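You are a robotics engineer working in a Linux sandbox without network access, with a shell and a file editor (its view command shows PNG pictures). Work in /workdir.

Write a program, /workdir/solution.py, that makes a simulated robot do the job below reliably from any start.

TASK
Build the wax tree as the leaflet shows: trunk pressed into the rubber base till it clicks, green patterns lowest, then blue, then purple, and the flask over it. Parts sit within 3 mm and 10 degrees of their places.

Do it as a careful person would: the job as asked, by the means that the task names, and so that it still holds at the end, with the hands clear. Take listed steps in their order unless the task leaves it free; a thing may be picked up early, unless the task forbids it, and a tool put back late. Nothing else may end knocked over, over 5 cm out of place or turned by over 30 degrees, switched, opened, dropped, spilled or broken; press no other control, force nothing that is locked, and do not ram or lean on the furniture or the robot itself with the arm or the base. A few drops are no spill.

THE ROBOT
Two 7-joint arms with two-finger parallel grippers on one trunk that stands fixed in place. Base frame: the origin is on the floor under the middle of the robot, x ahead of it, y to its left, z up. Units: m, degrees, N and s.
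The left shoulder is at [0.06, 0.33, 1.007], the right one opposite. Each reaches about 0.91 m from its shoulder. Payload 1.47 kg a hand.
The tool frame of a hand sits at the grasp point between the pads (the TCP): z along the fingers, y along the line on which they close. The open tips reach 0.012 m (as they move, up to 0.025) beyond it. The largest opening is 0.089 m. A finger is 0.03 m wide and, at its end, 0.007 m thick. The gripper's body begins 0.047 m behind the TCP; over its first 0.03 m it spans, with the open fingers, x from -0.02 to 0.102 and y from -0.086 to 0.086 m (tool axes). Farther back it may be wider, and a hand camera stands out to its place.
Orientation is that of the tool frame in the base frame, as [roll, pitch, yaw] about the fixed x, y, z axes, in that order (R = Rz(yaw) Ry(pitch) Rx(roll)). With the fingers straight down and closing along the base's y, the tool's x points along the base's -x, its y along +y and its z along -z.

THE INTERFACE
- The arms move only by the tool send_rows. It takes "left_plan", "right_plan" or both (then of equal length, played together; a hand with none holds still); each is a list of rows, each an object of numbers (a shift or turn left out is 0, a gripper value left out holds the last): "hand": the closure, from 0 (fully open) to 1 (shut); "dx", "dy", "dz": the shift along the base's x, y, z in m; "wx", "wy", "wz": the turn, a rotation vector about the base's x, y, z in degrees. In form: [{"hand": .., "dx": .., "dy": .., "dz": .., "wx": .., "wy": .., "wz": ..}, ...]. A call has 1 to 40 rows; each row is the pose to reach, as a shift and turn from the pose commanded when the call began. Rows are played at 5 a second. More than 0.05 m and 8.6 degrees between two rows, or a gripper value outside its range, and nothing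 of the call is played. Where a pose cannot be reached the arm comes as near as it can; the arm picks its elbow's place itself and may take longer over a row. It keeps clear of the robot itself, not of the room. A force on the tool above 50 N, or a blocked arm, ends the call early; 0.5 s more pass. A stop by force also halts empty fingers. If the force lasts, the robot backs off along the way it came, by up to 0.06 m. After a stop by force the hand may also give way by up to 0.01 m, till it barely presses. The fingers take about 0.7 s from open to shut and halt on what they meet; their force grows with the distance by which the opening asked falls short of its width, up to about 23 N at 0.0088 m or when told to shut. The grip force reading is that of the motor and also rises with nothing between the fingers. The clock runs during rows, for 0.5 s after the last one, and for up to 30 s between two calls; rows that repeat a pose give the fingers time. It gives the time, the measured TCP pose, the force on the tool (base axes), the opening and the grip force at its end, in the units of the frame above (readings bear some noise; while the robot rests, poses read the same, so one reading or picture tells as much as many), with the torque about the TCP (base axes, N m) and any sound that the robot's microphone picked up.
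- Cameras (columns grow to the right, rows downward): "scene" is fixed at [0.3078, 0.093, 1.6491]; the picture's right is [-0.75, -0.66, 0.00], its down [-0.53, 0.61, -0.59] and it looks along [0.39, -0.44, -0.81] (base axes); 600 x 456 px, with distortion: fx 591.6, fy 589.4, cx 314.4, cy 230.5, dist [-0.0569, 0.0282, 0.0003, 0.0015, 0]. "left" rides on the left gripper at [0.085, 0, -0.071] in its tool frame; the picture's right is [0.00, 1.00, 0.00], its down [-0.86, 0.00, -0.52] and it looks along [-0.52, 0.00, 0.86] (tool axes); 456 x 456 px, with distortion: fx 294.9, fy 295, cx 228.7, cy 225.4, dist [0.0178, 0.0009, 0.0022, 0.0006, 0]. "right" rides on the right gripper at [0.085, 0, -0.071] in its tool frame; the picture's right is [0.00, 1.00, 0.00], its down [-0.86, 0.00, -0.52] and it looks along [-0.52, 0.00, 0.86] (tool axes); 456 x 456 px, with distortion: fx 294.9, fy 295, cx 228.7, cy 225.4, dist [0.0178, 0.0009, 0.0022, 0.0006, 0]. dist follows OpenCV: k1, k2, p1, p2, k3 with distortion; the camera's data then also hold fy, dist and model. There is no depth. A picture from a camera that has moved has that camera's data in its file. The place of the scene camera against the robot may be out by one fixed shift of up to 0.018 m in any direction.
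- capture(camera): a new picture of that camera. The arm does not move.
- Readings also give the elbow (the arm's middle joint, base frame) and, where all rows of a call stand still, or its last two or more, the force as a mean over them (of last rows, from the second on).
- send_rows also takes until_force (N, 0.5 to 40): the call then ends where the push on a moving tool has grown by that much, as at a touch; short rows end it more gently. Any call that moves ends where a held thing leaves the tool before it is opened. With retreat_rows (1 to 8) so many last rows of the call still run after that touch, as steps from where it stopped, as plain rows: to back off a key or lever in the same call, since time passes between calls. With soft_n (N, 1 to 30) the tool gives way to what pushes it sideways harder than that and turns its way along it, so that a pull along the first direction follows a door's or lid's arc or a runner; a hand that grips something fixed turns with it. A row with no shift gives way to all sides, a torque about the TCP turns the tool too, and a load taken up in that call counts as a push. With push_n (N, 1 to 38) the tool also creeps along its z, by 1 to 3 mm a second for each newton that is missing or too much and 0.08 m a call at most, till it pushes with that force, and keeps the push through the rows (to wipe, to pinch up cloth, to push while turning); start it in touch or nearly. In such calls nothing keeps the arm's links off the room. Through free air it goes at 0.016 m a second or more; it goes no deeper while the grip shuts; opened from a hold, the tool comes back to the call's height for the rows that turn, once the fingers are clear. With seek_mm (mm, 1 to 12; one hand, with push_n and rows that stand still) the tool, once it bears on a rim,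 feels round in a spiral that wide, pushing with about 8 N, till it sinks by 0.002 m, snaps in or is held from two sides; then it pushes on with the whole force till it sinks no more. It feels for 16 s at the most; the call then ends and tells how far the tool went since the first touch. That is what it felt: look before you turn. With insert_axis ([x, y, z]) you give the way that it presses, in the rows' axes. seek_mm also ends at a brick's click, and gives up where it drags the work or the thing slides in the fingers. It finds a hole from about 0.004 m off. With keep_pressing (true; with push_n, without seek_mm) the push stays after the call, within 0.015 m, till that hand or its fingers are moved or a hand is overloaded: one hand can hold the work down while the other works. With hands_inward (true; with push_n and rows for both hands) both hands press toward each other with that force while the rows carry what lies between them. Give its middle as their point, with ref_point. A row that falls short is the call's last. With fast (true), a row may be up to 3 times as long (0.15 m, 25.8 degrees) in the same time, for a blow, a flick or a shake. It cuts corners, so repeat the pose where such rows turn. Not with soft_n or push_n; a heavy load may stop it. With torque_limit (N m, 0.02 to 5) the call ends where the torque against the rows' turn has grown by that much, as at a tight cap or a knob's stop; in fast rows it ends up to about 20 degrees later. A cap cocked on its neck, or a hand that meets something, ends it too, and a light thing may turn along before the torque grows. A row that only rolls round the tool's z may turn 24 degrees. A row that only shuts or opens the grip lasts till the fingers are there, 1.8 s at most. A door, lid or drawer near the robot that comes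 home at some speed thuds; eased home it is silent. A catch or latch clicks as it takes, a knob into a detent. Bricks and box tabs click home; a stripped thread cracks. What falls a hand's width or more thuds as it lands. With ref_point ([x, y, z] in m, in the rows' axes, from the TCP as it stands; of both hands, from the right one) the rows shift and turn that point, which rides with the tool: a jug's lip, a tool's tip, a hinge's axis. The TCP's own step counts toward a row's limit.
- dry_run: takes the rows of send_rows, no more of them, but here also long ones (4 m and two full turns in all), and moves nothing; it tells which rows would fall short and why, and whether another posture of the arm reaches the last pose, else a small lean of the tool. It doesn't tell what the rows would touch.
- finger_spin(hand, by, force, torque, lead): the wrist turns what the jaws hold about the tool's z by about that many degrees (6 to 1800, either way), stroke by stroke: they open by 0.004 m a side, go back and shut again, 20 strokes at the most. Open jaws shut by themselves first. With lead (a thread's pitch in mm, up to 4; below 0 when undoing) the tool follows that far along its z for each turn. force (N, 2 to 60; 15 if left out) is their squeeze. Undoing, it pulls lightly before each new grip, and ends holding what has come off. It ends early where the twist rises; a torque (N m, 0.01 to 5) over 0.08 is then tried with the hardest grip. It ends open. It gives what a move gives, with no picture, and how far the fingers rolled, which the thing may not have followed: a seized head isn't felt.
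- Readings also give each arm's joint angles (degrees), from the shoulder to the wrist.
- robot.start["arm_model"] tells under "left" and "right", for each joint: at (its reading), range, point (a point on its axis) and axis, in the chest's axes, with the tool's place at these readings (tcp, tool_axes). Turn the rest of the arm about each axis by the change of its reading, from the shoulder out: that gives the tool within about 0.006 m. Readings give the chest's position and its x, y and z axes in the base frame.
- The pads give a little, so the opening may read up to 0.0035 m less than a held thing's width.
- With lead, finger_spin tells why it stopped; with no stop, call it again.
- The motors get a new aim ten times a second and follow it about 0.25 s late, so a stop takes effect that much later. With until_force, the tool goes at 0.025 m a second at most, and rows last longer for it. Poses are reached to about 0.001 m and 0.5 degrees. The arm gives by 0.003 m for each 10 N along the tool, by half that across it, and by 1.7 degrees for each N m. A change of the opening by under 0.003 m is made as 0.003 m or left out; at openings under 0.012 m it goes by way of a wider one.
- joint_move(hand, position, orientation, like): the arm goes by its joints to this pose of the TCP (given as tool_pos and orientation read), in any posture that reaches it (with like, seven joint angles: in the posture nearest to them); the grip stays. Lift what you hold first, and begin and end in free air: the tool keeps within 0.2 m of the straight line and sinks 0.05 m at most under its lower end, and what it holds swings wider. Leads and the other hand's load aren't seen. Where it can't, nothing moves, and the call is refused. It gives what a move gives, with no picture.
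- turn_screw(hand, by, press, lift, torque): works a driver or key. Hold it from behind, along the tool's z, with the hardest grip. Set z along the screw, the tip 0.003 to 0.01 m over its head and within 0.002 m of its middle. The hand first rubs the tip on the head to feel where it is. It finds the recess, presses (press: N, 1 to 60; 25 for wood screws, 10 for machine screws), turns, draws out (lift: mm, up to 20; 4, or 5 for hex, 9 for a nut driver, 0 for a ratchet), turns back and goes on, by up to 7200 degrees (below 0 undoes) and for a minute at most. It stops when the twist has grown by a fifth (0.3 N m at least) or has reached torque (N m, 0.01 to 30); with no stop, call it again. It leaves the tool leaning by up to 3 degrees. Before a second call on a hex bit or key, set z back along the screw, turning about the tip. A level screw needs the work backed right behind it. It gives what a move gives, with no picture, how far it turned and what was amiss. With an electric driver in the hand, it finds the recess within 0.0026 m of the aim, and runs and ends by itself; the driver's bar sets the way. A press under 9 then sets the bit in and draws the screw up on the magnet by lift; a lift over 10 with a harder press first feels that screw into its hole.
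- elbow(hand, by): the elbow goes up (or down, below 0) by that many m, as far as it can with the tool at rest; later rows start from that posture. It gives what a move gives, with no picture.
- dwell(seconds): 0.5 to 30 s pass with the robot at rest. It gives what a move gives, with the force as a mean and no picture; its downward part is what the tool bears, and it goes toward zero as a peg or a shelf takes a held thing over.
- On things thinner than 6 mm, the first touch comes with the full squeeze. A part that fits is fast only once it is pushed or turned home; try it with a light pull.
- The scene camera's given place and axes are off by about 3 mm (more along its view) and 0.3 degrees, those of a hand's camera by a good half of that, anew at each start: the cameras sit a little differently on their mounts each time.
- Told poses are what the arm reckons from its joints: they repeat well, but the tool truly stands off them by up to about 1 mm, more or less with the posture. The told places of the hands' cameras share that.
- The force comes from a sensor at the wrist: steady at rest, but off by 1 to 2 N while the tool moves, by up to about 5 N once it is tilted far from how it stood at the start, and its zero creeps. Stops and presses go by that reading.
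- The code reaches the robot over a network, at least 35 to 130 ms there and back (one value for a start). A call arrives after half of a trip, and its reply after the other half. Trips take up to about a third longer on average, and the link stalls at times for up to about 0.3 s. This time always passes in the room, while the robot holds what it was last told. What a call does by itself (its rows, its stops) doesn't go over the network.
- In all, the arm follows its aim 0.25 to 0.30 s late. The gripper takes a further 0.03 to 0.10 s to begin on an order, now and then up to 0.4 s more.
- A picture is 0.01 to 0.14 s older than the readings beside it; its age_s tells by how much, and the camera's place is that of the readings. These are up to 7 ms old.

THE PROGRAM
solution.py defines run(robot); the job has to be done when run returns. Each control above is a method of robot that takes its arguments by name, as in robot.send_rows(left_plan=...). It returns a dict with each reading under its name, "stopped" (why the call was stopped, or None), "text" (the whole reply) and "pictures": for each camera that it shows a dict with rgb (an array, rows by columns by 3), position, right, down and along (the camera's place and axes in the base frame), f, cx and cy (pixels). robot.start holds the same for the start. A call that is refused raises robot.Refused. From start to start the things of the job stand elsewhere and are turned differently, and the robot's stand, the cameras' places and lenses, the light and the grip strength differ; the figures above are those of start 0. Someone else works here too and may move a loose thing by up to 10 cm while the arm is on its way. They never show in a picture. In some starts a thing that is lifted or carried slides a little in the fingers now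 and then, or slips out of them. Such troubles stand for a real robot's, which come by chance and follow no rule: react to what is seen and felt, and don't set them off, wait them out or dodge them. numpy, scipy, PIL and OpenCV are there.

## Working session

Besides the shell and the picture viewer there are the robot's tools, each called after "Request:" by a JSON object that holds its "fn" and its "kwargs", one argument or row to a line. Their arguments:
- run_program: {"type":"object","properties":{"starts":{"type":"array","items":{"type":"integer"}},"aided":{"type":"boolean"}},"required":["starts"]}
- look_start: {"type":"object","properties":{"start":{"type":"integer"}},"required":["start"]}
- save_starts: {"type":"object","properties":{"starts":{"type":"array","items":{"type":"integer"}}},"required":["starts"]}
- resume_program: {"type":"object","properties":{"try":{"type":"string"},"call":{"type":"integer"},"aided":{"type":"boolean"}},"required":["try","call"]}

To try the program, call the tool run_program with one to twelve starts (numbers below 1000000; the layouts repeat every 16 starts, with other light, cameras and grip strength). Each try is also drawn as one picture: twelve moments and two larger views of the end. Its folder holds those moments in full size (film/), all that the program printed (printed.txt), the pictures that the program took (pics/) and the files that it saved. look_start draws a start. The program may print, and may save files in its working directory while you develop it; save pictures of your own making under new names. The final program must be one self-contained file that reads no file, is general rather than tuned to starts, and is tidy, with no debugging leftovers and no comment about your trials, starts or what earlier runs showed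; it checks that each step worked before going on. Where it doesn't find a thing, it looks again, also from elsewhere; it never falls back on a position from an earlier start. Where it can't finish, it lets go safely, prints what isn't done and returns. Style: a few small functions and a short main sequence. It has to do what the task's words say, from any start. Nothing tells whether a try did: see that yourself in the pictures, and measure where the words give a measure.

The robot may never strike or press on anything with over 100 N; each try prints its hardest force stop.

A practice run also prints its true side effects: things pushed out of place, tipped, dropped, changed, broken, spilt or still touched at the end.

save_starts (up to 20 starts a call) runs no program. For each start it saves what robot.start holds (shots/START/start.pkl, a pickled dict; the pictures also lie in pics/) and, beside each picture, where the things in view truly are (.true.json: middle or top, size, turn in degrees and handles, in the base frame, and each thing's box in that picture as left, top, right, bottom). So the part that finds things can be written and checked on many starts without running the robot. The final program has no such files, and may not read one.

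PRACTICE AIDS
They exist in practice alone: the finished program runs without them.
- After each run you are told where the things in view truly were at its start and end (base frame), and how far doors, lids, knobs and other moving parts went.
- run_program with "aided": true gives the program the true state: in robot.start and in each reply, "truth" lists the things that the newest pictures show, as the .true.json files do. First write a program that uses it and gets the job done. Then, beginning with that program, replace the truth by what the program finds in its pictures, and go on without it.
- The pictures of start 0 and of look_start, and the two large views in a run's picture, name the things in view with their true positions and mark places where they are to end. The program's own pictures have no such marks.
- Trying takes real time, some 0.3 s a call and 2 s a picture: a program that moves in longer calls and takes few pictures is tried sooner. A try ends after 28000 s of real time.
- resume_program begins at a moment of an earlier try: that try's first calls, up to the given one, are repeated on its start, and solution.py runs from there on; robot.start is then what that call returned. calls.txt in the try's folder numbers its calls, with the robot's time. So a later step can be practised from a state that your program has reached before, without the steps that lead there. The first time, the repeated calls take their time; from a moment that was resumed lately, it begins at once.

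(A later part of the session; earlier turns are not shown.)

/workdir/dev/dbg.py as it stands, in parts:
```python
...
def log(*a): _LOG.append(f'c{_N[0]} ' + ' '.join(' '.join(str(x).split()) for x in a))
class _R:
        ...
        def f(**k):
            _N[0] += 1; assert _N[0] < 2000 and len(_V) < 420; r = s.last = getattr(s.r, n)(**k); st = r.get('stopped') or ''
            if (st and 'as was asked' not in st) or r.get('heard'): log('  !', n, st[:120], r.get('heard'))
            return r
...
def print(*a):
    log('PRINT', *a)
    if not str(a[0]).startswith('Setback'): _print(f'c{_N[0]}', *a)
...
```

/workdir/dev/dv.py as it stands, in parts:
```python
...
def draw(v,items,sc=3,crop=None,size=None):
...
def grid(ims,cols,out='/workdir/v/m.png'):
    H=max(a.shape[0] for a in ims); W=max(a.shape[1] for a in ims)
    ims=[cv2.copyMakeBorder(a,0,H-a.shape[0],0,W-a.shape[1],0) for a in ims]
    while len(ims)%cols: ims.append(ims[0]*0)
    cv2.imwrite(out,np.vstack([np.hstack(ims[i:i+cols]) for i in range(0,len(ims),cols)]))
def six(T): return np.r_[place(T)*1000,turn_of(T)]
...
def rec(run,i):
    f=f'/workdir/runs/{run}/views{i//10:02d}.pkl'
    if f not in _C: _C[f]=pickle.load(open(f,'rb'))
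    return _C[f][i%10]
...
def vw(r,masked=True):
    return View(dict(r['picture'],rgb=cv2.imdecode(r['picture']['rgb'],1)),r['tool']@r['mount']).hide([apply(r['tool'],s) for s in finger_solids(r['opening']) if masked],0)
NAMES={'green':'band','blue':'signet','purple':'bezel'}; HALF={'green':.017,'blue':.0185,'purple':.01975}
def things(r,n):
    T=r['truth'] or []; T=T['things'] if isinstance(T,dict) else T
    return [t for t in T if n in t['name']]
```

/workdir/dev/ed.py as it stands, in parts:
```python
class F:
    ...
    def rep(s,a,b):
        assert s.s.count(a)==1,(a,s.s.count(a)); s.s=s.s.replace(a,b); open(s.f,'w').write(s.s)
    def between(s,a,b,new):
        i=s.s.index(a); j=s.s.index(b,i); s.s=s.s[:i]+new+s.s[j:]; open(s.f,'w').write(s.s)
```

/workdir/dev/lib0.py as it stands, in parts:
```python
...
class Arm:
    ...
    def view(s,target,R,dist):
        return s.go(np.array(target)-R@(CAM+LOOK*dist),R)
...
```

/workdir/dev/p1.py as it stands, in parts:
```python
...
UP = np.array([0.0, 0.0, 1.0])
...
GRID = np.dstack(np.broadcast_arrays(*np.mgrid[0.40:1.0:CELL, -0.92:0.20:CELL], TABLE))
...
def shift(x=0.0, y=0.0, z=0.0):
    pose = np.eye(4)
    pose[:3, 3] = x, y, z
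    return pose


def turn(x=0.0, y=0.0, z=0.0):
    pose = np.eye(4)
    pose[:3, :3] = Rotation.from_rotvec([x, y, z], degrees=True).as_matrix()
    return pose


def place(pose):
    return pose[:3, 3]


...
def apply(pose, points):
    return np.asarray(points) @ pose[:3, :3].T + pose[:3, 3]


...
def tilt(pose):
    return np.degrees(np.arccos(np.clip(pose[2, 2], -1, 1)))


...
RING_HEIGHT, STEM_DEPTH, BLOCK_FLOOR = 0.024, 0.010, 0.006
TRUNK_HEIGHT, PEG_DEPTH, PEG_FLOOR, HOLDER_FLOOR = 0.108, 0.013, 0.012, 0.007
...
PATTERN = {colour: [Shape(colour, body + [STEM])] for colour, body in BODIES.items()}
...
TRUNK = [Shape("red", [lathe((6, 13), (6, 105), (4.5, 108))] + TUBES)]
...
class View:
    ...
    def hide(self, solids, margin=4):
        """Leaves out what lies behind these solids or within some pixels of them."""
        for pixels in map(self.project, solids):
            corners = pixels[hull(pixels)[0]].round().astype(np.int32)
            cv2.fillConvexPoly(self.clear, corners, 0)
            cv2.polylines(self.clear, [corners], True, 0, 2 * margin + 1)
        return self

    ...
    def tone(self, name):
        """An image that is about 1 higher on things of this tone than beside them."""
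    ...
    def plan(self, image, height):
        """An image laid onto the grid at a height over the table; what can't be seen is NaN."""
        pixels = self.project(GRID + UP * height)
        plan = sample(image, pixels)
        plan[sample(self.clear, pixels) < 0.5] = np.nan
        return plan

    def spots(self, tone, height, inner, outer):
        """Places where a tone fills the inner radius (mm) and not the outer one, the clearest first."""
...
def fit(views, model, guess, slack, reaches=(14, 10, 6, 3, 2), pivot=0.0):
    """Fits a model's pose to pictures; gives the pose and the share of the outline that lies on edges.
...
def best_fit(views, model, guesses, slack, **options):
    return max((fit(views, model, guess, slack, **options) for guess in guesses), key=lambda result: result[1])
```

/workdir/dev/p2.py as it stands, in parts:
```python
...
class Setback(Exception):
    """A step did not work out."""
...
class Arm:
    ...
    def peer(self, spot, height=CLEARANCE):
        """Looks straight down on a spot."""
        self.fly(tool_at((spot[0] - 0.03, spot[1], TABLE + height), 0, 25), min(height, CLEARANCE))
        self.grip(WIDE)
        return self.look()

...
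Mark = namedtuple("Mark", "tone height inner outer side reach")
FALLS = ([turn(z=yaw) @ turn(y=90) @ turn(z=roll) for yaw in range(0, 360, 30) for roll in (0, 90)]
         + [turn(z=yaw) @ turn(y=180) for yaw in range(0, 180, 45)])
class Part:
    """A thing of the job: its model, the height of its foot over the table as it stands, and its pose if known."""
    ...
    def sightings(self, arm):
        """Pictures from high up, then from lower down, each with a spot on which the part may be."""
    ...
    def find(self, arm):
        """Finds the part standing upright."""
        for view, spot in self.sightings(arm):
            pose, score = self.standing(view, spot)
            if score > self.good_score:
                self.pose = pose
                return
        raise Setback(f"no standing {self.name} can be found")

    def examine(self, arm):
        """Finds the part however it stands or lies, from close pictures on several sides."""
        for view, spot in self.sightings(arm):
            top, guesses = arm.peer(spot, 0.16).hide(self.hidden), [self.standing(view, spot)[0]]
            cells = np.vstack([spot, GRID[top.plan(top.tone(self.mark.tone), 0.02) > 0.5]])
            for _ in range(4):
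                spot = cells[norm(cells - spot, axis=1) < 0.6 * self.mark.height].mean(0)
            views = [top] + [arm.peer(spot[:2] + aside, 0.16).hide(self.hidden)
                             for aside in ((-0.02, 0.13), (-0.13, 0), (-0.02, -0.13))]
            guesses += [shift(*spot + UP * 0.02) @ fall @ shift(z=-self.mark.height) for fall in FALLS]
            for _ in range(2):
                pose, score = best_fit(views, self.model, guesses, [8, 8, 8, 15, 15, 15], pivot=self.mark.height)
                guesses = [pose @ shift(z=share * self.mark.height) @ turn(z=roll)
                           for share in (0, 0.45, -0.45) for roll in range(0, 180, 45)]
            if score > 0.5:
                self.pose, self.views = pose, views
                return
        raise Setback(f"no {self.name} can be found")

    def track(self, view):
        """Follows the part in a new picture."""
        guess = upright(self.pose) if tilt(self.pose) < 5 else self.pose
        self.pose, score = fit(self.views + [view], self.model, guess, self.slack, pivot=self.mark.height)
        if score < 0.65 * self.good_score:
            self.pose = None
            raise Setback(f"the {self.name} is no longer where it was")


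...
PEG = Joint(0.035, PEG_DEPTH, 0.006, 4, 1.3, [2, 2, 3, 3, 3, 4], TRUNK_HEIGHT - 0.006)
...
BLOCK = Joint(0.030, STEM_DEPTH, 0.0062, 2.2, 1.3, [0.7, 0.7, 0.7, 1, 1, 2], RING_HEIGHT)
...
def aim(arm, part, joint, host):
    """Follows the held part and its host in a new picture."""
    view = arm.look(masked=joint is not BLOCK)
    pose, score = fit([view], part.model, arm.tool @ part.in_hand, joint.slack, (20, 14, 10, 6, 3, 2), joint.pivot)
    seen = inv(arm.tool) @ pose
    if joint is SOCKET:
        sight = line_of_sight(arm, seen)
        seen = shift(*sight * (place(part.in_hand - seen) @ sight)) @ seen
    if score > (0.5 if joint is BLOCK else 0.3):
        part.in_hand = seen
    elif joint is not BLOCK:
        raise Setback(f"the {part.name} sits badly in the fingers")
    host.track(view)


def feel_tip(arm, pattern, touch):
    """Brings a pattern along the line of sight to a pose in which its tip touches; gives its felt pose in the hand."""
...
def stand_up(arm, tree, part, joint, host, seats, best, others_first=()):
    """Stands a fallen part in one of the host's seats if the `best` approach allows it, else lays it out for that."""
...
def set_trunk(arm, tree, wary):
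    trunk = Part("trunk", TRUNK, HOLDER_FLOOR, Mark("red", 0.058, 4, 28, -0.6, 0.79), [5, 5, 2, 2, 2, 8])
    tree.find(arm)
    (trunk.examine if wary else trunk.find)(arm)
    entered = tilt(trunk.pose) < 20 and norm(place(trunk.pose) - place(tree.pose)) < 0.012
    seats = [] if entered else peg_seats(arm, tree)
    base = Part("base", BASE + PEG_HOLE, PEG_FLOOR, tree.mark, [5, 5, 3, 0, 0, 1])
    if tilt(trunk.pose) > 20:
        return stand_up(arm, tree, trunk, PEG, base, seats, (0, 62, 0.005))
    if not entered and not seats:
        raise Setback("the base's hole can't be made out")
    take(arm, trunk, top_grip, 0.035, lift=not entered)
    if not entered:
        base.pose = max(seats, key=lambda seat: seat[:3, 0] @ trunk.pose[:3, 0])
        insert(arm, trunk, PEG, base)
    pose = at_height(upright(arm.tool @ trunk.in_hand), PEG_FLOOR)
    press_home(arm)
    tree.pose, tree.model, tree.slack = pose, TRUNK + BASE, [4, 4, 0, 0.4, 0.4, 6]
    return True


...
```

```bash
cd /workdir/dev; cat rig.py; echo ------; cat dbg.py; echo ------; cat mk.sh; echo -----; cat c33.py; echo ----; cat l4; cat ed.py
```

```text
# ================= test rig: lets parts fall on the way (development builds only)
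RIG = dict(p=1.0, trunk=1, flask=0, stop=1, seed=5, greens=2)
_S = dict(armed=True, placed=0, rng=None, dropped=set())
_insert = insert
class _Stop(Exception): pass
def _rig_insert(arm, part, joint, host, seat=np.eye(4)):
    if _S['rng'] is None: _S['rng'] = np.random.default_rng([RIG['seed'], int(abs(arm.robot.start['pictures']['right']['f'] * 1e4)), int(abs(arm.robot.start['right_tool_pos'][1] * 1e5))])
    rng = _S['rng']; kind = part.name.split()[-1]
    go = _S['armed'] and ('green' not in part.name or _S['placed'] == 3) and rng.random() < RIG['p'] if joint is SOCKET else kind in RIG and kind not in _S['dropped'] and RIG[kind]
    if go:
        _S['dropped'].add(kind); _S['n'] = _S.get('n', 0) + (joint is SOCKET); _S['armed'] = joint is not SOCKET or _S['n'] < RIG['greens'] and 'green' in part.name; _S['goes'] = 0
        h = 0.14 + norm(place(part.in_hand)); arm.rise(h)
        goal = at_height(host.pose @ seat @ shift(z=joint.standoff) @ inv(part.in_hand), h)
        spin = turn_of(goal @ inv(arm.aim)) * (abs(bearing(goal[:, 0]) - bearing(arm.aim[:, 0])) < 150)
        rows = rows_for(place(goal) - place(arm.aim), spin, 0.04); rows += rows[-1:] * 3
        i = int(rng.integers(0, min(7, len(rows) - 4))); rows = rows[:i + 4]; rows[i] = dict(rows[i], hand=1 - (arm.opening + .012) / WIDE)
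        arm.note(arm.robot.send_rows(right_plan=rows)); arm.aim = arm.tool; arm.grip(0)
        log('DROP', part.name, (place(arm.tool) * 1000).round())
        raise Setback('rig drop')
    _insert(arm, part, joint, host, seat)
    if joint is SOCKET: _S['armed'] = True; _S['placed'] += 1
insert = _rig_insert
_add = add_pattern; _ORIG = {}
_sight = Part.sightings
def _sightings(s, arm):
    first = s.mark.tone in TIERS and s.mark.tone not in _ORIG
    for view, spot in _sight(s, arm):
        if first: _ORIG[s.mark.tone] = [p for p in view.spots(s.mark.tone, .03, 2, 17) if stretch(p) < .79][:4]; first = False
        if _S['armed'] or s.mark.tone == 'green' or all(norm(spot - p) > .012 for p in _ORIG.get(s.mark.tone, [])): yield view, spot
Part.sightings = _sightings
_tp = take_pattern
def take_pattern(arm, tree, p):
    _tp(arm, tree, p); _ORIG[p.mark.tone] = [q for q in _ORIG[p.mark.tone] if norm((q - place(p.pose))[:2]) > .012]
if not RIG['flask']: set_flask = lambda *a: True
def add_pattern(*a):
    _S['goes'] = _S.get('goes', 0) + 1
    if _S['placed'] >= (RIG['stop'] if a[0] else 4) or _S['goes'] > 7: log('PRINT tier end', _S['placed']); _S['placed'] = _S['goes'] = 0; _S['armed'] = True; return True
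    return _add(*a)
------


# ================= debug tail (development builds only)
import pickle, time, traceback, sys
np.set_printoptions(precision=2, suppress=True, linewidth=200)
_LOG = []; _V = []; _N = [0]
def six(T): return np.r_[place(T) * 1000, turn_of(T)]
def log(*a): _LOG.append(f'c{_N[0]} ' + ' '.join(' '.join(str(x).split()) for x in a))
class _R:
    def __init__(s, r): s.r = r; s.start = r.start; s.Refused = r.Refused; s.last = None
    def __getattr__(s, n):
        def f(**k):
            _N[0] += 1; assert _N[0] < 2000 and len(_V) < 420; r = s.last = getattr(s.r, n)(**k); st = r.get('stopped') or ''
            if (st and 'as was asked' not in st) or r.get('heard'): log('  !', n, st[:120], r.get('heard'))
            return r
        return f
_look = Arm.look
def look(s, **k):
    v = _look(s, **k); r = s.robot.last; v.id = len(_V)
    _V.append(dict(picture=r['pictures']['right'], tool=s.tool, aim=s.aim, mount=s.mount, opening=s.opening, truth=r.get('truth'), fits=[], call=_N[0]))
    _V[-1]['picture'] = dict(_V[-1]['picture'], rgb=cv2.imencode('.png', _V[-1]['picture']['rgb'])[1])
    return v
Arm.look = look
_move = Arm.move
def move(s, goal, *a, **k):
    fr = sys._getframe(1); h = None
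    try: h = _move(s, goal, *a, **k)
    finally:
        log('  mv', fr.f_code.co_name, (place(goal) * 1000).round(1), 'yaw', round(bearing(goal[:, 0])), 'lean', round(np.degrees(np.arcsin(goal[2, 0]))), k.get('until_force', ''), 'HALT' if h else '', 'off', ((place(s.tool) - place(goal)) * 1000).round(1), 'f', s.force, 'w', s.opening, s.squeeze, np.round(s.robot.last['right_joint angles']).astype(int))
    if fr.f_code.co_name == 'push' and fr.f_back.f_code.co_name == 'insert':
        L = fr.f_back.f_locals; log('PUSH', L['part'].name.split()[0], L['host'].name, 'nudge', (L['nudge'] * 1000).round(1), 'felt', six(inv(L['host'].pose @ L['seat']) @ s.tool @ L['part'].in_hand)[:3].round(1), 'farther 0')
    if fr.f_code.co_name == 'feel_tip' and (h or a[0] < .002):
        L = fr.f_locals; log('FEEL %s%.1f' % ('A' * int(L['touch'][2, 3] > .858), place(inv(L['tool']) @ s.tool) @ L['sight'] * 1000), h)
    return h
Arm.move = move
_fit = fit
def fit(views, model, guess, slack, *a, **k):
    pose, q = _fit(views, model, guess, slack, *a, **k)
    if not _Q: _note(views, model, guess, pose, q)
    return pose, q
_Q = []
def _note(views, model, guess, pose, q):
    for view in views: _V[view.id]['fits'].append(([tuple(m) for m in model], guess, pose, q))
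    log('fit', sys._getframe(2).f_code.co_name, 'v' + ','.join(str(v.id) for v in views), '+'.join(m.tone for m in model), 'q %.2f' % q, 'at', (place(pose) * 1000).round(1), 'yaw %.1f head %.0f tilt %.1f ax %.2f' % (bearing(pose[:, 0]), bearing(pose[:, 2]), tilt(pose), abs(pose[2, 1])), 'd', six(inv(guess) @ pose).round(1))
_best = best_fit
def best_fit(views, model, guesses, slack, **k):
    _Q.append(1); guesses = list(guesses); pose, q = _best(views, model, guesses, slack, **k); _Q.pop()
    _note(views, model, guesses[0], pose, q)
    return pose, q
_choose = Arm.choose
def choose(s, choices, hand_for, obstacles):
    b = _choose(s, choices, hand_for, obstacles); t, o = hand_for(b)[0]
    log('CHOOSE', sys._getframe(1).f_code.co_name, 'yaw %.0f lean %.0f open %.0f reach %.0f room %.1f misses %d' % (bearing(t[:, 0]), np.degrees(np.arcsin(t[2, 0])), o * 1000, spare_reach(shift(z=.03) @ t) * 1000, spare_room(t, o, obstacles) * 1000, len(s.misses)), np.round(b, 3) if isinstance(b, tuple) else '')
    return b
Arm.choose = choose
_print = print
def print(*a):
    log('PRINT', *a)
    if not str(a[0]).startswith('Setback'): _print(f'c{_N[0]}', *a)
_run = run
def run(robot):
    t0 = time.time()
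    try: _run(_R(robot))
    except Exception as e: log('EXC', traceback.format_exc()); print('EXC', repr(e))
    print('pics', len(_V), 'setbacks', sum('Setback' in l for l in _LOG), 'real s', round(time.time() - t0))
    open('log.txt', 'w').write('\n'.join(_LOG) + '\n')
    for i in range(0, len(_V), 10): pickle.dump(_V[i:i + 10], open(f'views{i // 10:02d}.pkl', 'wb'))
------
#!/bin/sh
# mk.sh [final|extra.py]
cd /workdir/dev
if [ "$1" = final ]; then cat p1.py p2.py > ../solution.py; else cat p1.py p2.py $1 dbg.py > ../solution.py; fi
python -c "import ast;ast.parse(open('/workdir/solution.py').read())"
-----
from dv import *
import re
exec(open('p2.py').read())
p=Part('t',TRUNK,HOLDER_FLOOR,None,None); run='026_start43'
for s in (26,35):
    v=vw(rec(run,s)); spot=v.spots('red',.065,4,28)[0]; T,q0=p.standing(v,spot)
    T,q=best_fit([vw(rec(run,s+i)) for i in (1,2,3,4)],TRUNK,[T],[8,8,8,15,15,15],pivot=.058); print(spot,round(q0,2),six(T),round(q,2))
o=[]
for run in sorted(glob.glob('/workdir/runs/02[56]_*')):
    D={}
    for l in open(run+'/log.txt'):
        m=re.search(r'fit examine v(\d+),\S+ (green|blue|purple) q (\S+)',l)
        if m: D[int(m[1])]=m[2]
    for i,c in D.items():
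        r=rec(run.split('/')[-1],i); P,q=r['fits'][-1][2:]
        e=min([norm(t['centre']-apply(P,UP*HALF[c])) for t in things(r,NAMES[c])]+[.1])
        if q<.72 or e>.003: o.append((round(q,2),round(e*1000)))
print(sorted(o))
----
#!/bin/sh
python l3.py $1 | sed -E 's/~[-A0-9.?]+ //g; s/\{c[0-9]+ thud[^}]*\}//g; s/\[[0-9]+ rig drop\] //; s/ \[[0-9]+ The wax tree is built.\]//; s/fingers didn.t get [a-z]*/miss/g; s/ can.t get down/ down/g; s/stopped in row ([0-9]+) [^}]*/stop\1/g; s/a part slipped out of fi/slip/g' | cut -c1-${2:-200}
class F:
    def __init__(s,f): s.f=f; s.s=open(f).read()
    def rep(s,a,b):
        assert s.s.count(a)==1,(a,s.s.count(a)); s.s=s.s.replace(a,b); open(s.f,'w').write(s.s)
    def between(s,a,b,new):
        i=s.s.index(a); j=s.s.index(b,i); s.s=s.s[:i]+new+s.s[j:]; open(s.f,'w').write(s.s)
```

```bash
cd /workdir/dev; cat dv.py; cat > c34.py <<'E'
from dv import *
import re,time
exec(open('p2.py').read())
p=Part('t',TRUNK,HOLDER_FLOOR,Mark("red", 0.058, 4, 28, -0.6, 0.79),None)
def standing(self, view, spot):
    way = spot + UP * (self.foot + self.mark.height) - place(view.camera)
    along = way * [1, 1, 0] * self.mark.height / way[2]
    guesses = [shift(*spot + UP * self.foot + along * share) @ turn(z=yaw) for yaw in range(0, 180, 22) for share in (0,-.4,.4,-.8,.8)]
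    return best_fit([view], self.model, guesses, [8, 8, 0, 0, 0, 30], reaches=(6, 4, 2, 2))
for run in sorted(glob.glob('/workdir/runs/02[56]_*')):
    D={}
    for l in open(run+'/log.txt'):
        m=re.search(r'fit examine v(\d+),\S+ (red) q (\S+)',l)
        if m: D[int(m[1])]=m[3]
    run=run.split('/')[-1]
    for i,q in D.items():
        r=rec(run,i); t=[x for x in (r['truth'] or []) if 'trunk' in x['name']]
        r0=rec(run,i-1)
        if r0['tool'][2,3]<1.0: continue
        v=vw(r0); spot=v.spots('red',.065,4,28)[0]; t0=time.time(); T,q0=standing(p,v,spot); dt=time.time()-t0
        T,q1=best_fit([vw(rec(run,i+k)) for k in range(4)],TRUNK,[T],[8,8,8,15,15,15],pivot=.058)
        print(run,i,'old',q,'z',[round(x['centre'][2],3) for x in t][:1],'stand',round(q0,2),'all',round(q1,2),'tilt',round(tilt(T)),round(dt,1))
E
python c34.py 2>&1 | tail -50
```

```text
import pickle,json,glob,sys
sys.path.insert(0,'/workdir/dev')
from p1 import *
np.set_printoptions(precision=2,suppress=True,linewidth=170)
def tool_of(r,side='right'):
    T=shift(*r[side+'_tool_pos']); T[:3,:3]=Rotation.from_euler('xyz',r[side+'_orientation'],degrees=True).as_matrix(); return T
MOUNT=shift(.085,0,-.071); _a=np.radians(31.1); MOUNT[:3,:3]=np.c_[[0,1,0],[-np.cos(_a),0,-np.sin(_a)],[-np.sin(_a),0,np.cos(_a)]]
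def mk(p,w=.089,fix=np.eye(4)):
    tool=camera_pose(p)@inv(MOUNT); return View(p,tool@fix@MOUNT,tool,w)
def ld(f,w=.089,fix=np.eye(4)):
    return mk(pickle.load(open('/workdir/runs/'+f+'.pkl','rb'))['pictures']['right'],w,fix)
def draw(v,items,sc=3,crop=None,size=None):
    a=cv2.resize((255*(np.clip(v.rgb[:,:,::-1],0,255)/255)**.7).astype(np.uint8),None,fx=sc,fy=sc,interpolation=cv2.INTER_CUBIC); al=[]
    for model,pose in items:
        for sh in model:
            P,N,E,s=v.edges(sh,pose,2); px=v.project(apply(pose,P)); al.append(px)
            for p,e,k in zip(px,E,s):
                cv2.circle(a,tuple(((p+.5)*sc-.5).round().astype(int).tolist()),1,(0,255,255) if k>.5 and norm(p-e)<1 else (255,255,0),-1)
    if size:
        al=np.vstack(al); c=np.clip((al.min(0)+al.max(0))/2 if len(al) else np.array([228,228]),size/2,456-size/2).astype(int); crop=(c[0]-size//2,c[1]-size//2,c[0]+size//2,c[1]+size//2)
    if crop: a=a[crop[1]*sc:crop[3]*sc,crop[0]*sc:crop[2]*sc]
    return a
def grid(ims,cols,out='/workdir/v/m.png'):
    H=max(a.shape[0] for a in ims); W=max(a.shape[1] for a in ims)
    ims=[cv2.copyMakeBorder(a,0,H-a.shape[0],0,W-a.shape[1],0) for a in ims]
    while len(ims)%cols: ims.append(ims[0]*0)
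    cv2.imwrite(out,np.vstack([np.hstack(ims[i:i+cols]) for i in range(0,len(ims),cols)]))
def six(T): return np.r_[place(T)*1000,turn_of(T)]
LAY={int(k):v for k,v in json.load(open('/workdir/dev/layouts.json')).items()}
def tru(s,n): return [shift(*t['centre'][:2],t['foot_top_z'][0])@turn(z=t['yaw']) for t in LAY[s%16] if n in t['name']]
_C={}
def rec(run,i):
    f=f'/workdir/runs/{run}/views{i//10:02d}.pkl'
    if f not in _C: _C[f]=pickle.load(open(f,'rb'))
    return _C[f][i%10]
def recs(run):
    return [r for f in sorted(glob.glob(f'/workdir/runs/{run}/views*.pkl')) for r in pickle.load(open(f,'rb'))]
def vw(r,masked=True):
    return View(dict(r['picture'],rgb=cv2.imdecode(r['picture']['rgb'],1)),r['tool']@r['mount']).hide([apply(r['tool'],s) for s in finger_solids(r['opening']) if masked],0)
NAMES={'green':'band','blue':'signet','purple':'bezel'}; HALF={'green':.017,'blue':.0185,'purple':.01975}
def things(r,n):
    T=r['truth'] or []; T=T['things'] if isinstance(T,dict) else T
    return [t for t in T if n in t['name']]
026_start40 16 old 0.94 z [0.757] stand 0.23 all 0.0 tilt 0 0.6
026_start40 25 old 0.93 z [0.757] stand 0.24 all 0.0 tilt 0 0.6
026_start40 34 old 0.95 z [0.757] stand 0.25 all 0.0 tilt 0 0.6
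026_start40 43 old 0.94 z [0.757] stand 0.24 all 0.0 tilt 0 0.6
026_start40 52 old 0.93 z [0.757] stand 0.24 all 0.0 tilt 0 0.6
026_start40 61 old 0.94 z [0.757] stand 0.23 all 0.0 tilt 0 0.6
026_start40 70 old 0.94 z [0.757] stand 0.21 all 0.0 tilt 0 0.6
026_start40 79 old 0.94 z [0.757] stand 0.22 all 0.0 tilt 0 0.6
026_start40 88 old 0.94 z [0.757] stand 0.22 all 0.0 tilt 0 0.6
026_start40 97 old 0.95 z [0.757] stand 0.22 all 0.0 tilt 0 0.6
026_start40 106 old 0.90 z [0.757] stand 0.23 all 0.0 tilt 0 0.6
026_start40 115 old 0.95 z [0.757] stand 0.24 all 0.0 tilt 0 0.6
026_start40 124 old 0.94 z [0.757] stand 0.23 all 0.0 tilt 0 0.6
026_start40 133 old 0.92 z [0.757] stand 0.21 all 0.0 tilt 0 0.6
026_start40 142 old 0.95 z [0.757] stand 0.23 all 0.0 tilt 0 0.6
026_start40 151 old 0.94 z [0.757] stand 0.23 all 0.0 tilt 0 0.6
026_start40 160 old 0.95 z [0.757] stand 0.23 all 0.0 tilt 0 0.6
026_start40 169 old 0.93 z [0.757] stand 0.24 all 0.0 tilt 0 0.6
026_start40 178 old 0.94 z [0.757] stand 0.24 all 0.0 tilt 0 0.6
026_start40 187 old 0.55 z [0.757] stand 0.22 all 0.0 tilt 0 0.6
026_start40 196 old 0.57 z [0.757] stand 0.23 all 0.0 tilt 0 0.6
026_start42 7 old 0.98 z [0.801] stand 0.98 all 0.98 tilt 0 0.6
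026_start43 7 old 0.89 z [0.762] stand 0.35 all 0.16 tilt 4 0.6
026_start43 16 old 0.89 z [0.757] stand 0.3 all 0.12 tilt 11 0.6
026_start43 27 old 0.56 z [0.807] stand 0.85 all 0.82 tilt 0 0.6
026_start43 36 old 0.59 z [0.807] stand 0.88 all 0.9 tilt 0 0.6
026_start43 45 old 0.32 z [0.807] stand 0.87 all 0.85 tilt 0 0.5
026_start45 7 old 0.84 z [0.768] stand 0.32 all 0.0 tilt 0 0.6
026_start45 16 old 0.82 z [0.768] stand 0.34 all 0.0 tilt 0 0.6
026_start45 25 old 0.55 z [0.757] stand 0.32 all 0.0 tilt 0 0.6
026_start45 34 old 0.55 z [0.757] stand 0.33 all 0.0 tilt 0 0.6
026_start45 43 old 0.53 z [0.757] stand 0.31 all 0.0 tilt 0 0.6
026_start45 52 old 0.55 z [0.757] stand 0.31 all 0.0 tilt 0 0.6
026_start45 63 old 0.50 z [0.771] stand 0.37 all 0.0 tilt 0 0.6
026_start45 76 old 0.94 z [0.757] stand 0.31 all 0.0 tilt 0 0.6
026_start45 85 old 0.95 z [0.757] stand 0.33 all 0.0 tilt 0 0.6
026_start45 94 old 0.96 z [0.757] stand 0.33 all 0.0 tilt 0 0.6
026_start45 103 old 0.95 z [0.757] stand 0.33 all 0.0 tilt 0 0.6
026_start45 112 old 0.96 z [0.757] stand 0.34 all 0.0 tilt 0 0.6
026_start45 121 old 0.95 z [0.757] stand 0.38 all 0.0 tilt 0 0.6
026_start45 130 old 0.96 z [0.757] stand 0.38 all 0.0 tilt 0 0.6
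026_start45 139 old 0.95 z [0.757] stand 0.33 all 0.0 tilt 0 0.6
026_start45 148 old 0.95 z [0.757] stand 0.34 all 0.0 tilt 0 0.6
026_start45 157 old 0.95 z [0.757] stand 0.3 all 0.0 tilt 0 0.6
026_start45 166 old 0.96 z [0.757] stand 0.35 all 0.0 tilt 0 0.6
026_start45 175 old 0.96 z [0.757] stand 0.37 all 0.0 tilt 0 0.6
026_start45 184 old 0.96 z [0.757] stand 0.34 all 0.0 tilt 0 0.6
026_start45 193 old 0.94 z [0.757] stand 0.31 all 0.0 tilt 0 0.6
026_start45 202 old 0.95 z [0.757] stand 0.31 all 0.0 tilt 0 0.6
026_start45 211 old 0.95 z [0.757] stand 0.32 all 0.0 tilt 0 0.6
```

```bash
cd /workdir/dev; cat > c35.py <<'E'
from dv import *
ims=[]
for run,i in (('026_start45',25),('026_start45',63),('026_start40',187)):
    for k in range(4):
        r=rec(run,i+k); f=[f for f in r['fits'] if f[0][0][0]=='red'][1]
        ims.append(draw(vw(r),[(TRUNK,f[2])],1))
    print(run,i,six(f[2]),f[3],[(t['centre'],t.get('yaw')) for t in things(r,'trunk')])
grid(ims,4)
E
python c35.py
```

```text
026_start45 25 [ 544.59 -345.82  756.96  -44.35   88.43   71.41] 0.5464037656784058 [([0.563, -0.286, 0.757], 163.0), ([0.581, -0.479, 0.75], -129.0)]
026_start45 63 [ 733.74 -363.09  799.99   76.3   122.88  -82.35] 0.4998025894165039 [([0.716, -0.415, 0.771], 136.0), ([0.581, -0.479, 0.75], -129.0)]
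026_start40 187 [ 552.81 -594.94  756.34  113.74   43.54  121.33] 0.5489421486854553 [([0.613, -0.577, 0.757], 105.0), ([0.599, -0.467, 0.75], -77.0)]
```

View /workdir/v/m.png

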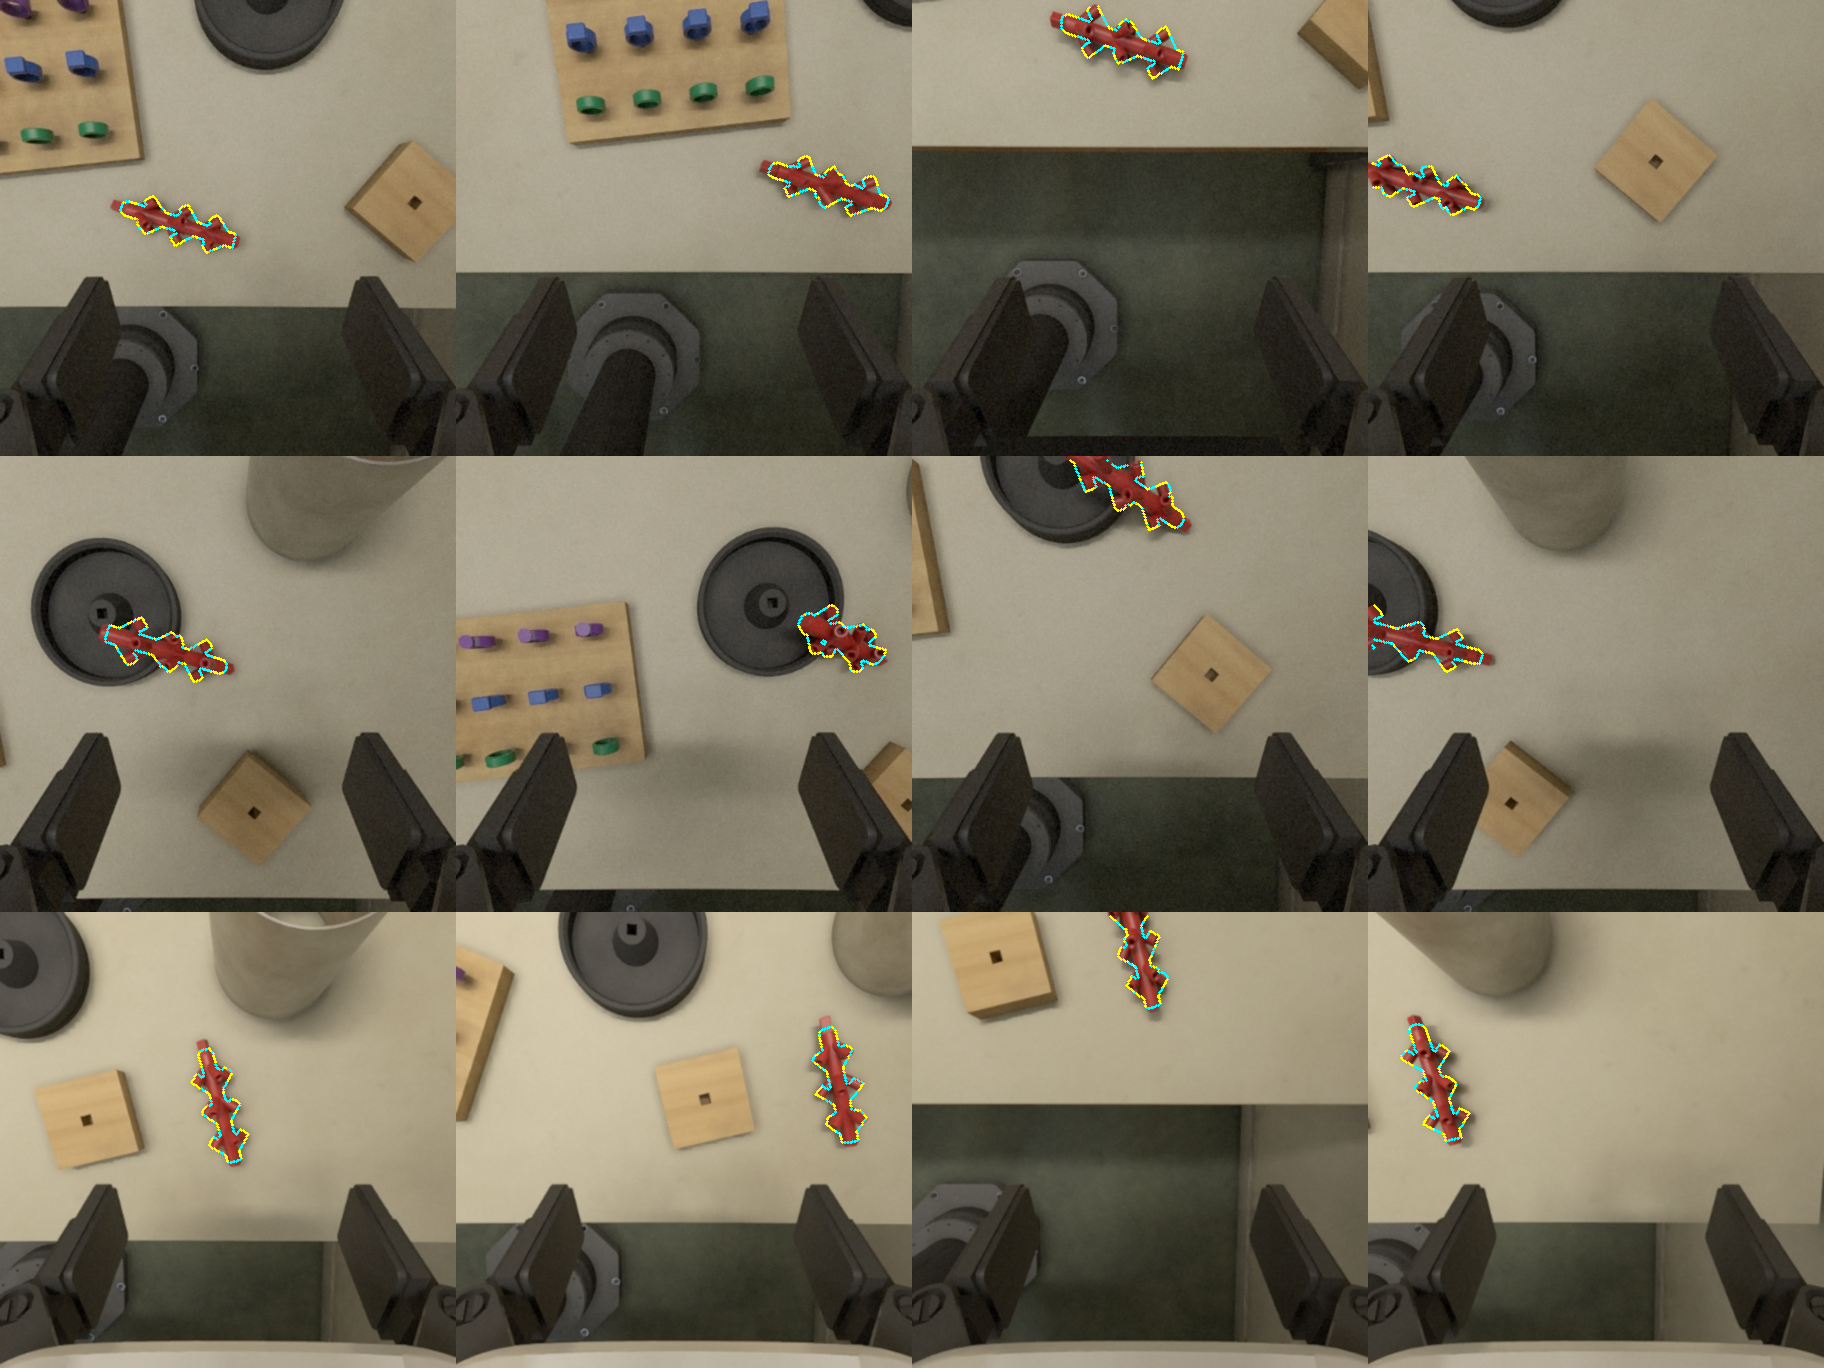

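```bash
cd /workdir/dev; cat > c36.py <<'E'
from dv import *
import re,time
from multiprocessing import Pool
exec(open('p2.py').read())
def job(a):
    run,i,c=a
    H=.058 if c=='red' else RING_HEIGHT; model=TRUNK if c=='red' else PATTERN[c]
    r=rec(run,i); F=[f for f in r['fits'] if f[0][0][0]==c]; pose,q0=F[0][2:]; q1=F[1][3] if len(F)>1 else 0
    if q1>.72: return None
    views=[vw(rec(run,i+k)) for k in range(4)]
    g=[pose@shift(z=H)@turn(y=flip)@turn(z=roll)@shift(z=-s*H) for flip in (0,180) for s in (1,.55,1.45) for roll in range(0,180,45)]
    T,q=best_fit(views,model,g,[8,8,8,15,15,15],pivot=H)
    e=min([norm(t['centre']-apply(T,UP*HALF.get(c,.054))) for t in things(r,NAMES.get(c,'trunk'))]+[.1])
    return run,i,c,round(q0,2),round(q1,2),round(q,2),round(e*1000)
J=[]
for run in sorted(glob.glob('/workdir/runs/02[56]_*')):
    D={}
    for l in open(run+'/log.txt'):
        m=re.search(r'fit examine v(\d+),\S+ (red|green|blue|purple) q (\S+)',l)
        if m: D[int(m[1])]=m[2]
    J+=[(run.split('/')[-1],i,c) for i,c in D.items()]
for a in J:
    o=job(a)
    if o: print(*o)
E
python c36.py 2>&1 | tail -40
```

```text
Still running in the background as job /tmp/bash_jobs.1000/dbf478187b85 (pid 10620).
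```

```bash
nproc; free -g | head -2; uptime; ps aux --sort=-%cpu | head -4 | cut -c1-160
```

```text
2
               total        used        free      shared  buff/cache   available
Mem:               3           1           2           0           0           2
 03:19:29 up 17:19,  0 users,  load average: 1.00, 0.97, 0.67
USER       PID %CPU %MEM    VSZ   RSS TTY      STAT START   TIME COMMAND
root         1  0.5  0.3  66148 14108 ?        S<Ll  2026   5:13 /process_api --firecracker-init --addr 0.0.0.0:2024 --max-ws-buffer-size 32768 --block-local-co
```

```bash
kill -INT 10623; sleep 3; cat /tmp/bash_jobs.1000/dbf478187b85/stdout | cut -c1-200 | tail -50
```

```text
025_start43 292 red 0.09 0 0.08 100
025_start43 296 red 0.06 0 0.07 100
025_start43 300 red 0.08 0 0.08 100
025_start43 305 red 0.14 0 0.15 100
025_start43 309 red 0.12 0 0.13 100
025_start43 313 red 0.09 0 0.1 100
025_start43 317 red 0.09 0 0.11 100
025_start43 321 red 0.09 0 0.07 100
025_start43 326 red 0.22 0 0.47 24
025_start43 331 red 0.24 0 0.53 25
025_start43 335 red 0.08 0 0.09 100
025_start43 339 red 0.08 0 0.09 100
025_start43 343 red 0.06 0 0.07 100
025_start43 347 red 0.08 0 0.09 100
025_start43 352 red 0.15 0 0.15 100
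025_start43 356 red 0.08 0 0.11 100
Traceback (most recent call last):
  File "/workdir/dev/c36.py", line 23, in <module>
    o=job(a)
  File "/workdir/dev/c36.py", line 12, in job
    T,q=best_fit(views,model,g,[8,8,8,15,15,15],pivot=H)
        ~~~~~~~~^^^^^^^^^^^^^^^^^^^^^^^^^^^^^^^^^^^^^^^^
  File "/workdir/dev/p1.py", line 300, in best_fit
    return max((fit(views, model, guess, slack, **options) for guess in guesses), key=lambda result: result[1])
  File "/workdir/dev/p1.py", line 300, in <genexpr>
    return max((fit(views, model, guess, slack, **options) for guess in guesses), key=lambda result: result[1])
                ~~~^^^^^^^^^^^^^^^^^^^^^^^^^^^^^^^^^^^^^^^
  File "/workdir/dev/p1.py", line 291, in fit
    jacobian = np.stack([(misses(x + step) - miss) * 1e5 for step in np.eye(6) / 1e5], 1)
                          ~~~~~~^^^^^^^^^^
  File "/workdir/dev/p1.py", line 281, in misses
    return np.concatenate([((view.project(apply(pose, points)) - pixels) * normals).sum(1)
                             ~~~~~~~~~~~~^^^^^^^^^^^^^^^^^^^^^
  File "/workdir/dev/p1.py", line 195, in project
    return np.stack([x * scale + p2 * r, y * scale + p1 * r], -1) * self.focal + self.centre
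           ~~~~~~~~^^^^^^^^^^^^^^^^^^^^^^^^^^^^^^^^^^^^^^^^^^^^^^
KeyboardInterrupt
```

```bash
cd /workdir/dev; sed -i "s/02\[56\]_/026_/; s/if q1>.72: return None/if q1>.72 or q1<.3: return None/; s/o=job(a)/t=time.time(); o=job(a)/; s/print(\*o)/print(*o,round(time.time()-t),flush=True)/" c36.py; timeout 500 python c36.py 2>&1 | tail -40
```

```text
026_start33 278 purple 0.71 0.7 0.7 2 1
026_start36 113 blue 0.55 0.56 0.82 1 1
026_start36 130 blue 0.61 0.6 0.83 2 1
026_start37 16 red 0.21 0.47 0.73 1 3
026_start37 29 red 0.17 0.47 0.73 1 3
026_start37 33 red 0.25 0.47 0.74 1 3
026_start37 59 red 0.44 0.47 0.78 1 3
026_start37 81 red 0.46 0.46 0.73 1 3
026_start37 103 red 0.46 0.46 0.76 1 3
026_start37 125 red 0.46 0.46 0.74 1 3
026_start37 147 red 0.47 0.49 0.78 1 3
026_start37 169 red 0.26 0.48 0.76 1 3
026_start37 182 red 0.69 0.72 0.72 1 3
026_start37 191 red 0.3 0.47 0.75 2 3
026_start38 275 purple 0.3 0.3 0.42 6 1
026_start40 7 red 0.63 0.63 0.63 1 3
026_start40 187 red 0.15 0.55 0.95 2 3
026_start40 196 red 0.4 0.57 0.96 1 3
026_start43 27 red 0.12 0.56 0.82 2 3
026_start43 36 red 0.17 0.59 0.9 1 3
026_start43 45 red 0.13 0.32 0.38 26 3
026_start45 25 red 0.16 0.55 0.95 1 3
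026_start45 34 red 0.3 0.55 0.95 1 3
026_start45 43 red 0.25 0.53 0.95 1 3
026_start45 52 red 0.42 0.55 0.94 1 3
026_start45 63 red 0.24 0.5 0.86 1 3
```

```bash
cd /workdir/dev; cp p2.py p2_v7a.py; cp p1.py p1_v7a.py; cat > e37.py <<'E'
from ed import F
f=F('p2.py')
f.rep('''    def standing(self, view, spot):
        guesses = [shift(*spot + UP * self.foot) @ turn(z=yaw) for yaw in range(0, 180, 22)]
''','''    def standing(self, view, spots):
        guesses = [shift(*spot + UP * self.foot) @ turn(z=yaw) for spot in spots for yaw in range(0, 180, 22)]
''')
f.rep('''            pose, score = self.standing(view, spot)
''','''            pose, score = self.standing(view, [spot])
''')
f.between('''    def examine(self, arm):''','''    def track(self, view):''','''    def examine(self, arm):
        """Finds the part however it stands or lies, from close pictures on several sides."""
        height = self.mark.height
        for view, spot in self.sightings(arm):
            sight = spot + UP * height - place(view.camera)
            doubt = sight * [1, 1, 0] * 0.8 * height / sight[2]
            guesses = [self.standing(view, np.linspace(spot - doubt, spot + doubt, 5))[0]]
            top = arm.peer(spot, 0.16).hide(self.hidden)
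            cells = np.vstack([spot, GRID[top.plan(top.tone(self.mark.tone), 0.02) > 0.5]])
            for _ in range(4):
                spot = cells[norm(cells - spot, axis=1) < 0.6 * height].mean(0)
            views = [top] + [arm.peer(spot[:2] + aside, 0.16).hide(self.hidden)
                             for aside in ((-0.02, 0.13), (-0.13, 0), (-0.02, -0.13))]
            guesses += [shift(*spot + UP * 0.02) @ fall @ shift(z=-height) for fall in FALLS]
            for _ in range(2):
                pose, score = best_fit(views, self.model, guesses, [8, 8, 8, 15, 15, 15], pivot=height)
                guesses = [pose @ shift(z=height) @ turn(y=flip) @ turn(z=roll) @ shift(z=-share * height)
                           for flip, roll, share in product((0, 180), range(0, 180, 45), (1, 0.55, 1.45))]
            if score > 0.55:
                self.pose, self.views = pose, views
                return
        raise Setback(f"no {self.name} can be found")

''')
f.rep('''    elif joint is not BLOCK:
        raise Setback(f"the {part.name} sits badly in the fingers")
    host.track(view)
''','''    elif joint is not BLOCK:
        raise Setback(f"the {part.name} sits badly in the fingers")
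    # A held pattern may hide the block's hole, which is then taken to be where it was.
    if joint is not BLOCK or fit([view], host.model, host.pose, host.slack)[1] > 0.9:
        host.track(view)
''')
f.rep('''        return stand_up(arm, tree, trunk, PEG, base, seats, (0, 62, 0.005))''','''        return stand_up(arm, tree, trunk, PEG._replace(home=0.0035), base, seats, (0, 62, 0.005))''')
E
python e37.py; grep -h "fit track" ../runs/02[56]_*/log.txt | grep " black q" | awk '{print $7}' | sort -n | uniq -c | tr '\n' ' '; echo; grep -h -B1 "fit track" ../runs/02[56]_*/log.txt | grep -A1 -E "fit aim v[0-9]+ (green|blue|purple)" | grep " black q" | sed -E 's/.* q ([0-9.]+) .* d (.*)/\1 \2/' | awk '{print $1,$2,$3,$4}' | sort -n | tr '\n' ';' | cut -c1-2500
```

```text
      1 0.03       1 0.32       1 0.33       1 0.37       1 0.41       3 0.43       2 0.45       6 0.46       1 0.47       1 0.48       1 0.89       3 0.91       3 0.92      15 0.93       2 0.94       3 0.95       6 0.96      97 1.00 
0.32 [ 0.9 3.6;0.33 [-4.1 2.5 0.;0.37 [-0.9 -3. 0.;0.41 [ 3.1 3.5;0.43 [-4. -3.4 0.;0.43 [-4.6 3.3 0.;0.43 [-4.8 -3.4 0.;0.45 [ 1.9 3.5;0.45 [-3.3 3.6 0.;0.46 [ 2.1 -2.8;0.46 [ 2.6 -2.4;0.46 [-2.6 -1.9 0.;0.46 [-3.7 3.2 0.;0.46 [-4.4 3.5 0.;0.46 [-4.5 3.4 0.;0.47 [-3.2 3.7 0.;0.48 [ 2. -2.4;1.00 [ 0. -0.;1.00 [ 0. 0.;1.00 [ 0.1 -0.;1.00 [ 0.1 -0.1;1.00 [ 0.1 0.3;1.00 [ 0.2 -0.1;1.00 [ 0.2 0.4;1.00 [ 0.3 0.2;1.00 [ 0.3 0.4;1.00 [ 0.4 -0.;1.00 [ 0.5 -0.;1.00 [ 0.5 0.3;1.00 [ 0.6 0.8;1.00 [ 0.6 1.1;1.00 [ 2. 1.5;1.00 [-0. -0.1 0.;1.00 [-0. -0.2 0.;1.00 [-0. -0.4 0.;1.00 [-0. 0.1 0.;1.00 [-0. 0.9 0.;1.00 [-0.1 -0.2 0.;1.00 [-0.1 0.2 0.;1.00 [-0.1 0.5 0.;1.00 [-0.2 0.6 0.;1.00 [-0.3 -0.1 0.;1.00 [-0.3 -0.3 0.;1.00 [-0.3 0.2 0.;1.00 [-0.3 0.2 0.;1.00 [-0.5 0.3 0.;1.00 [0.2 0.6 0.;
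```

```bash
cd /workdir/dev; ./mk.sh rig.py
```

```text
(no output)
```

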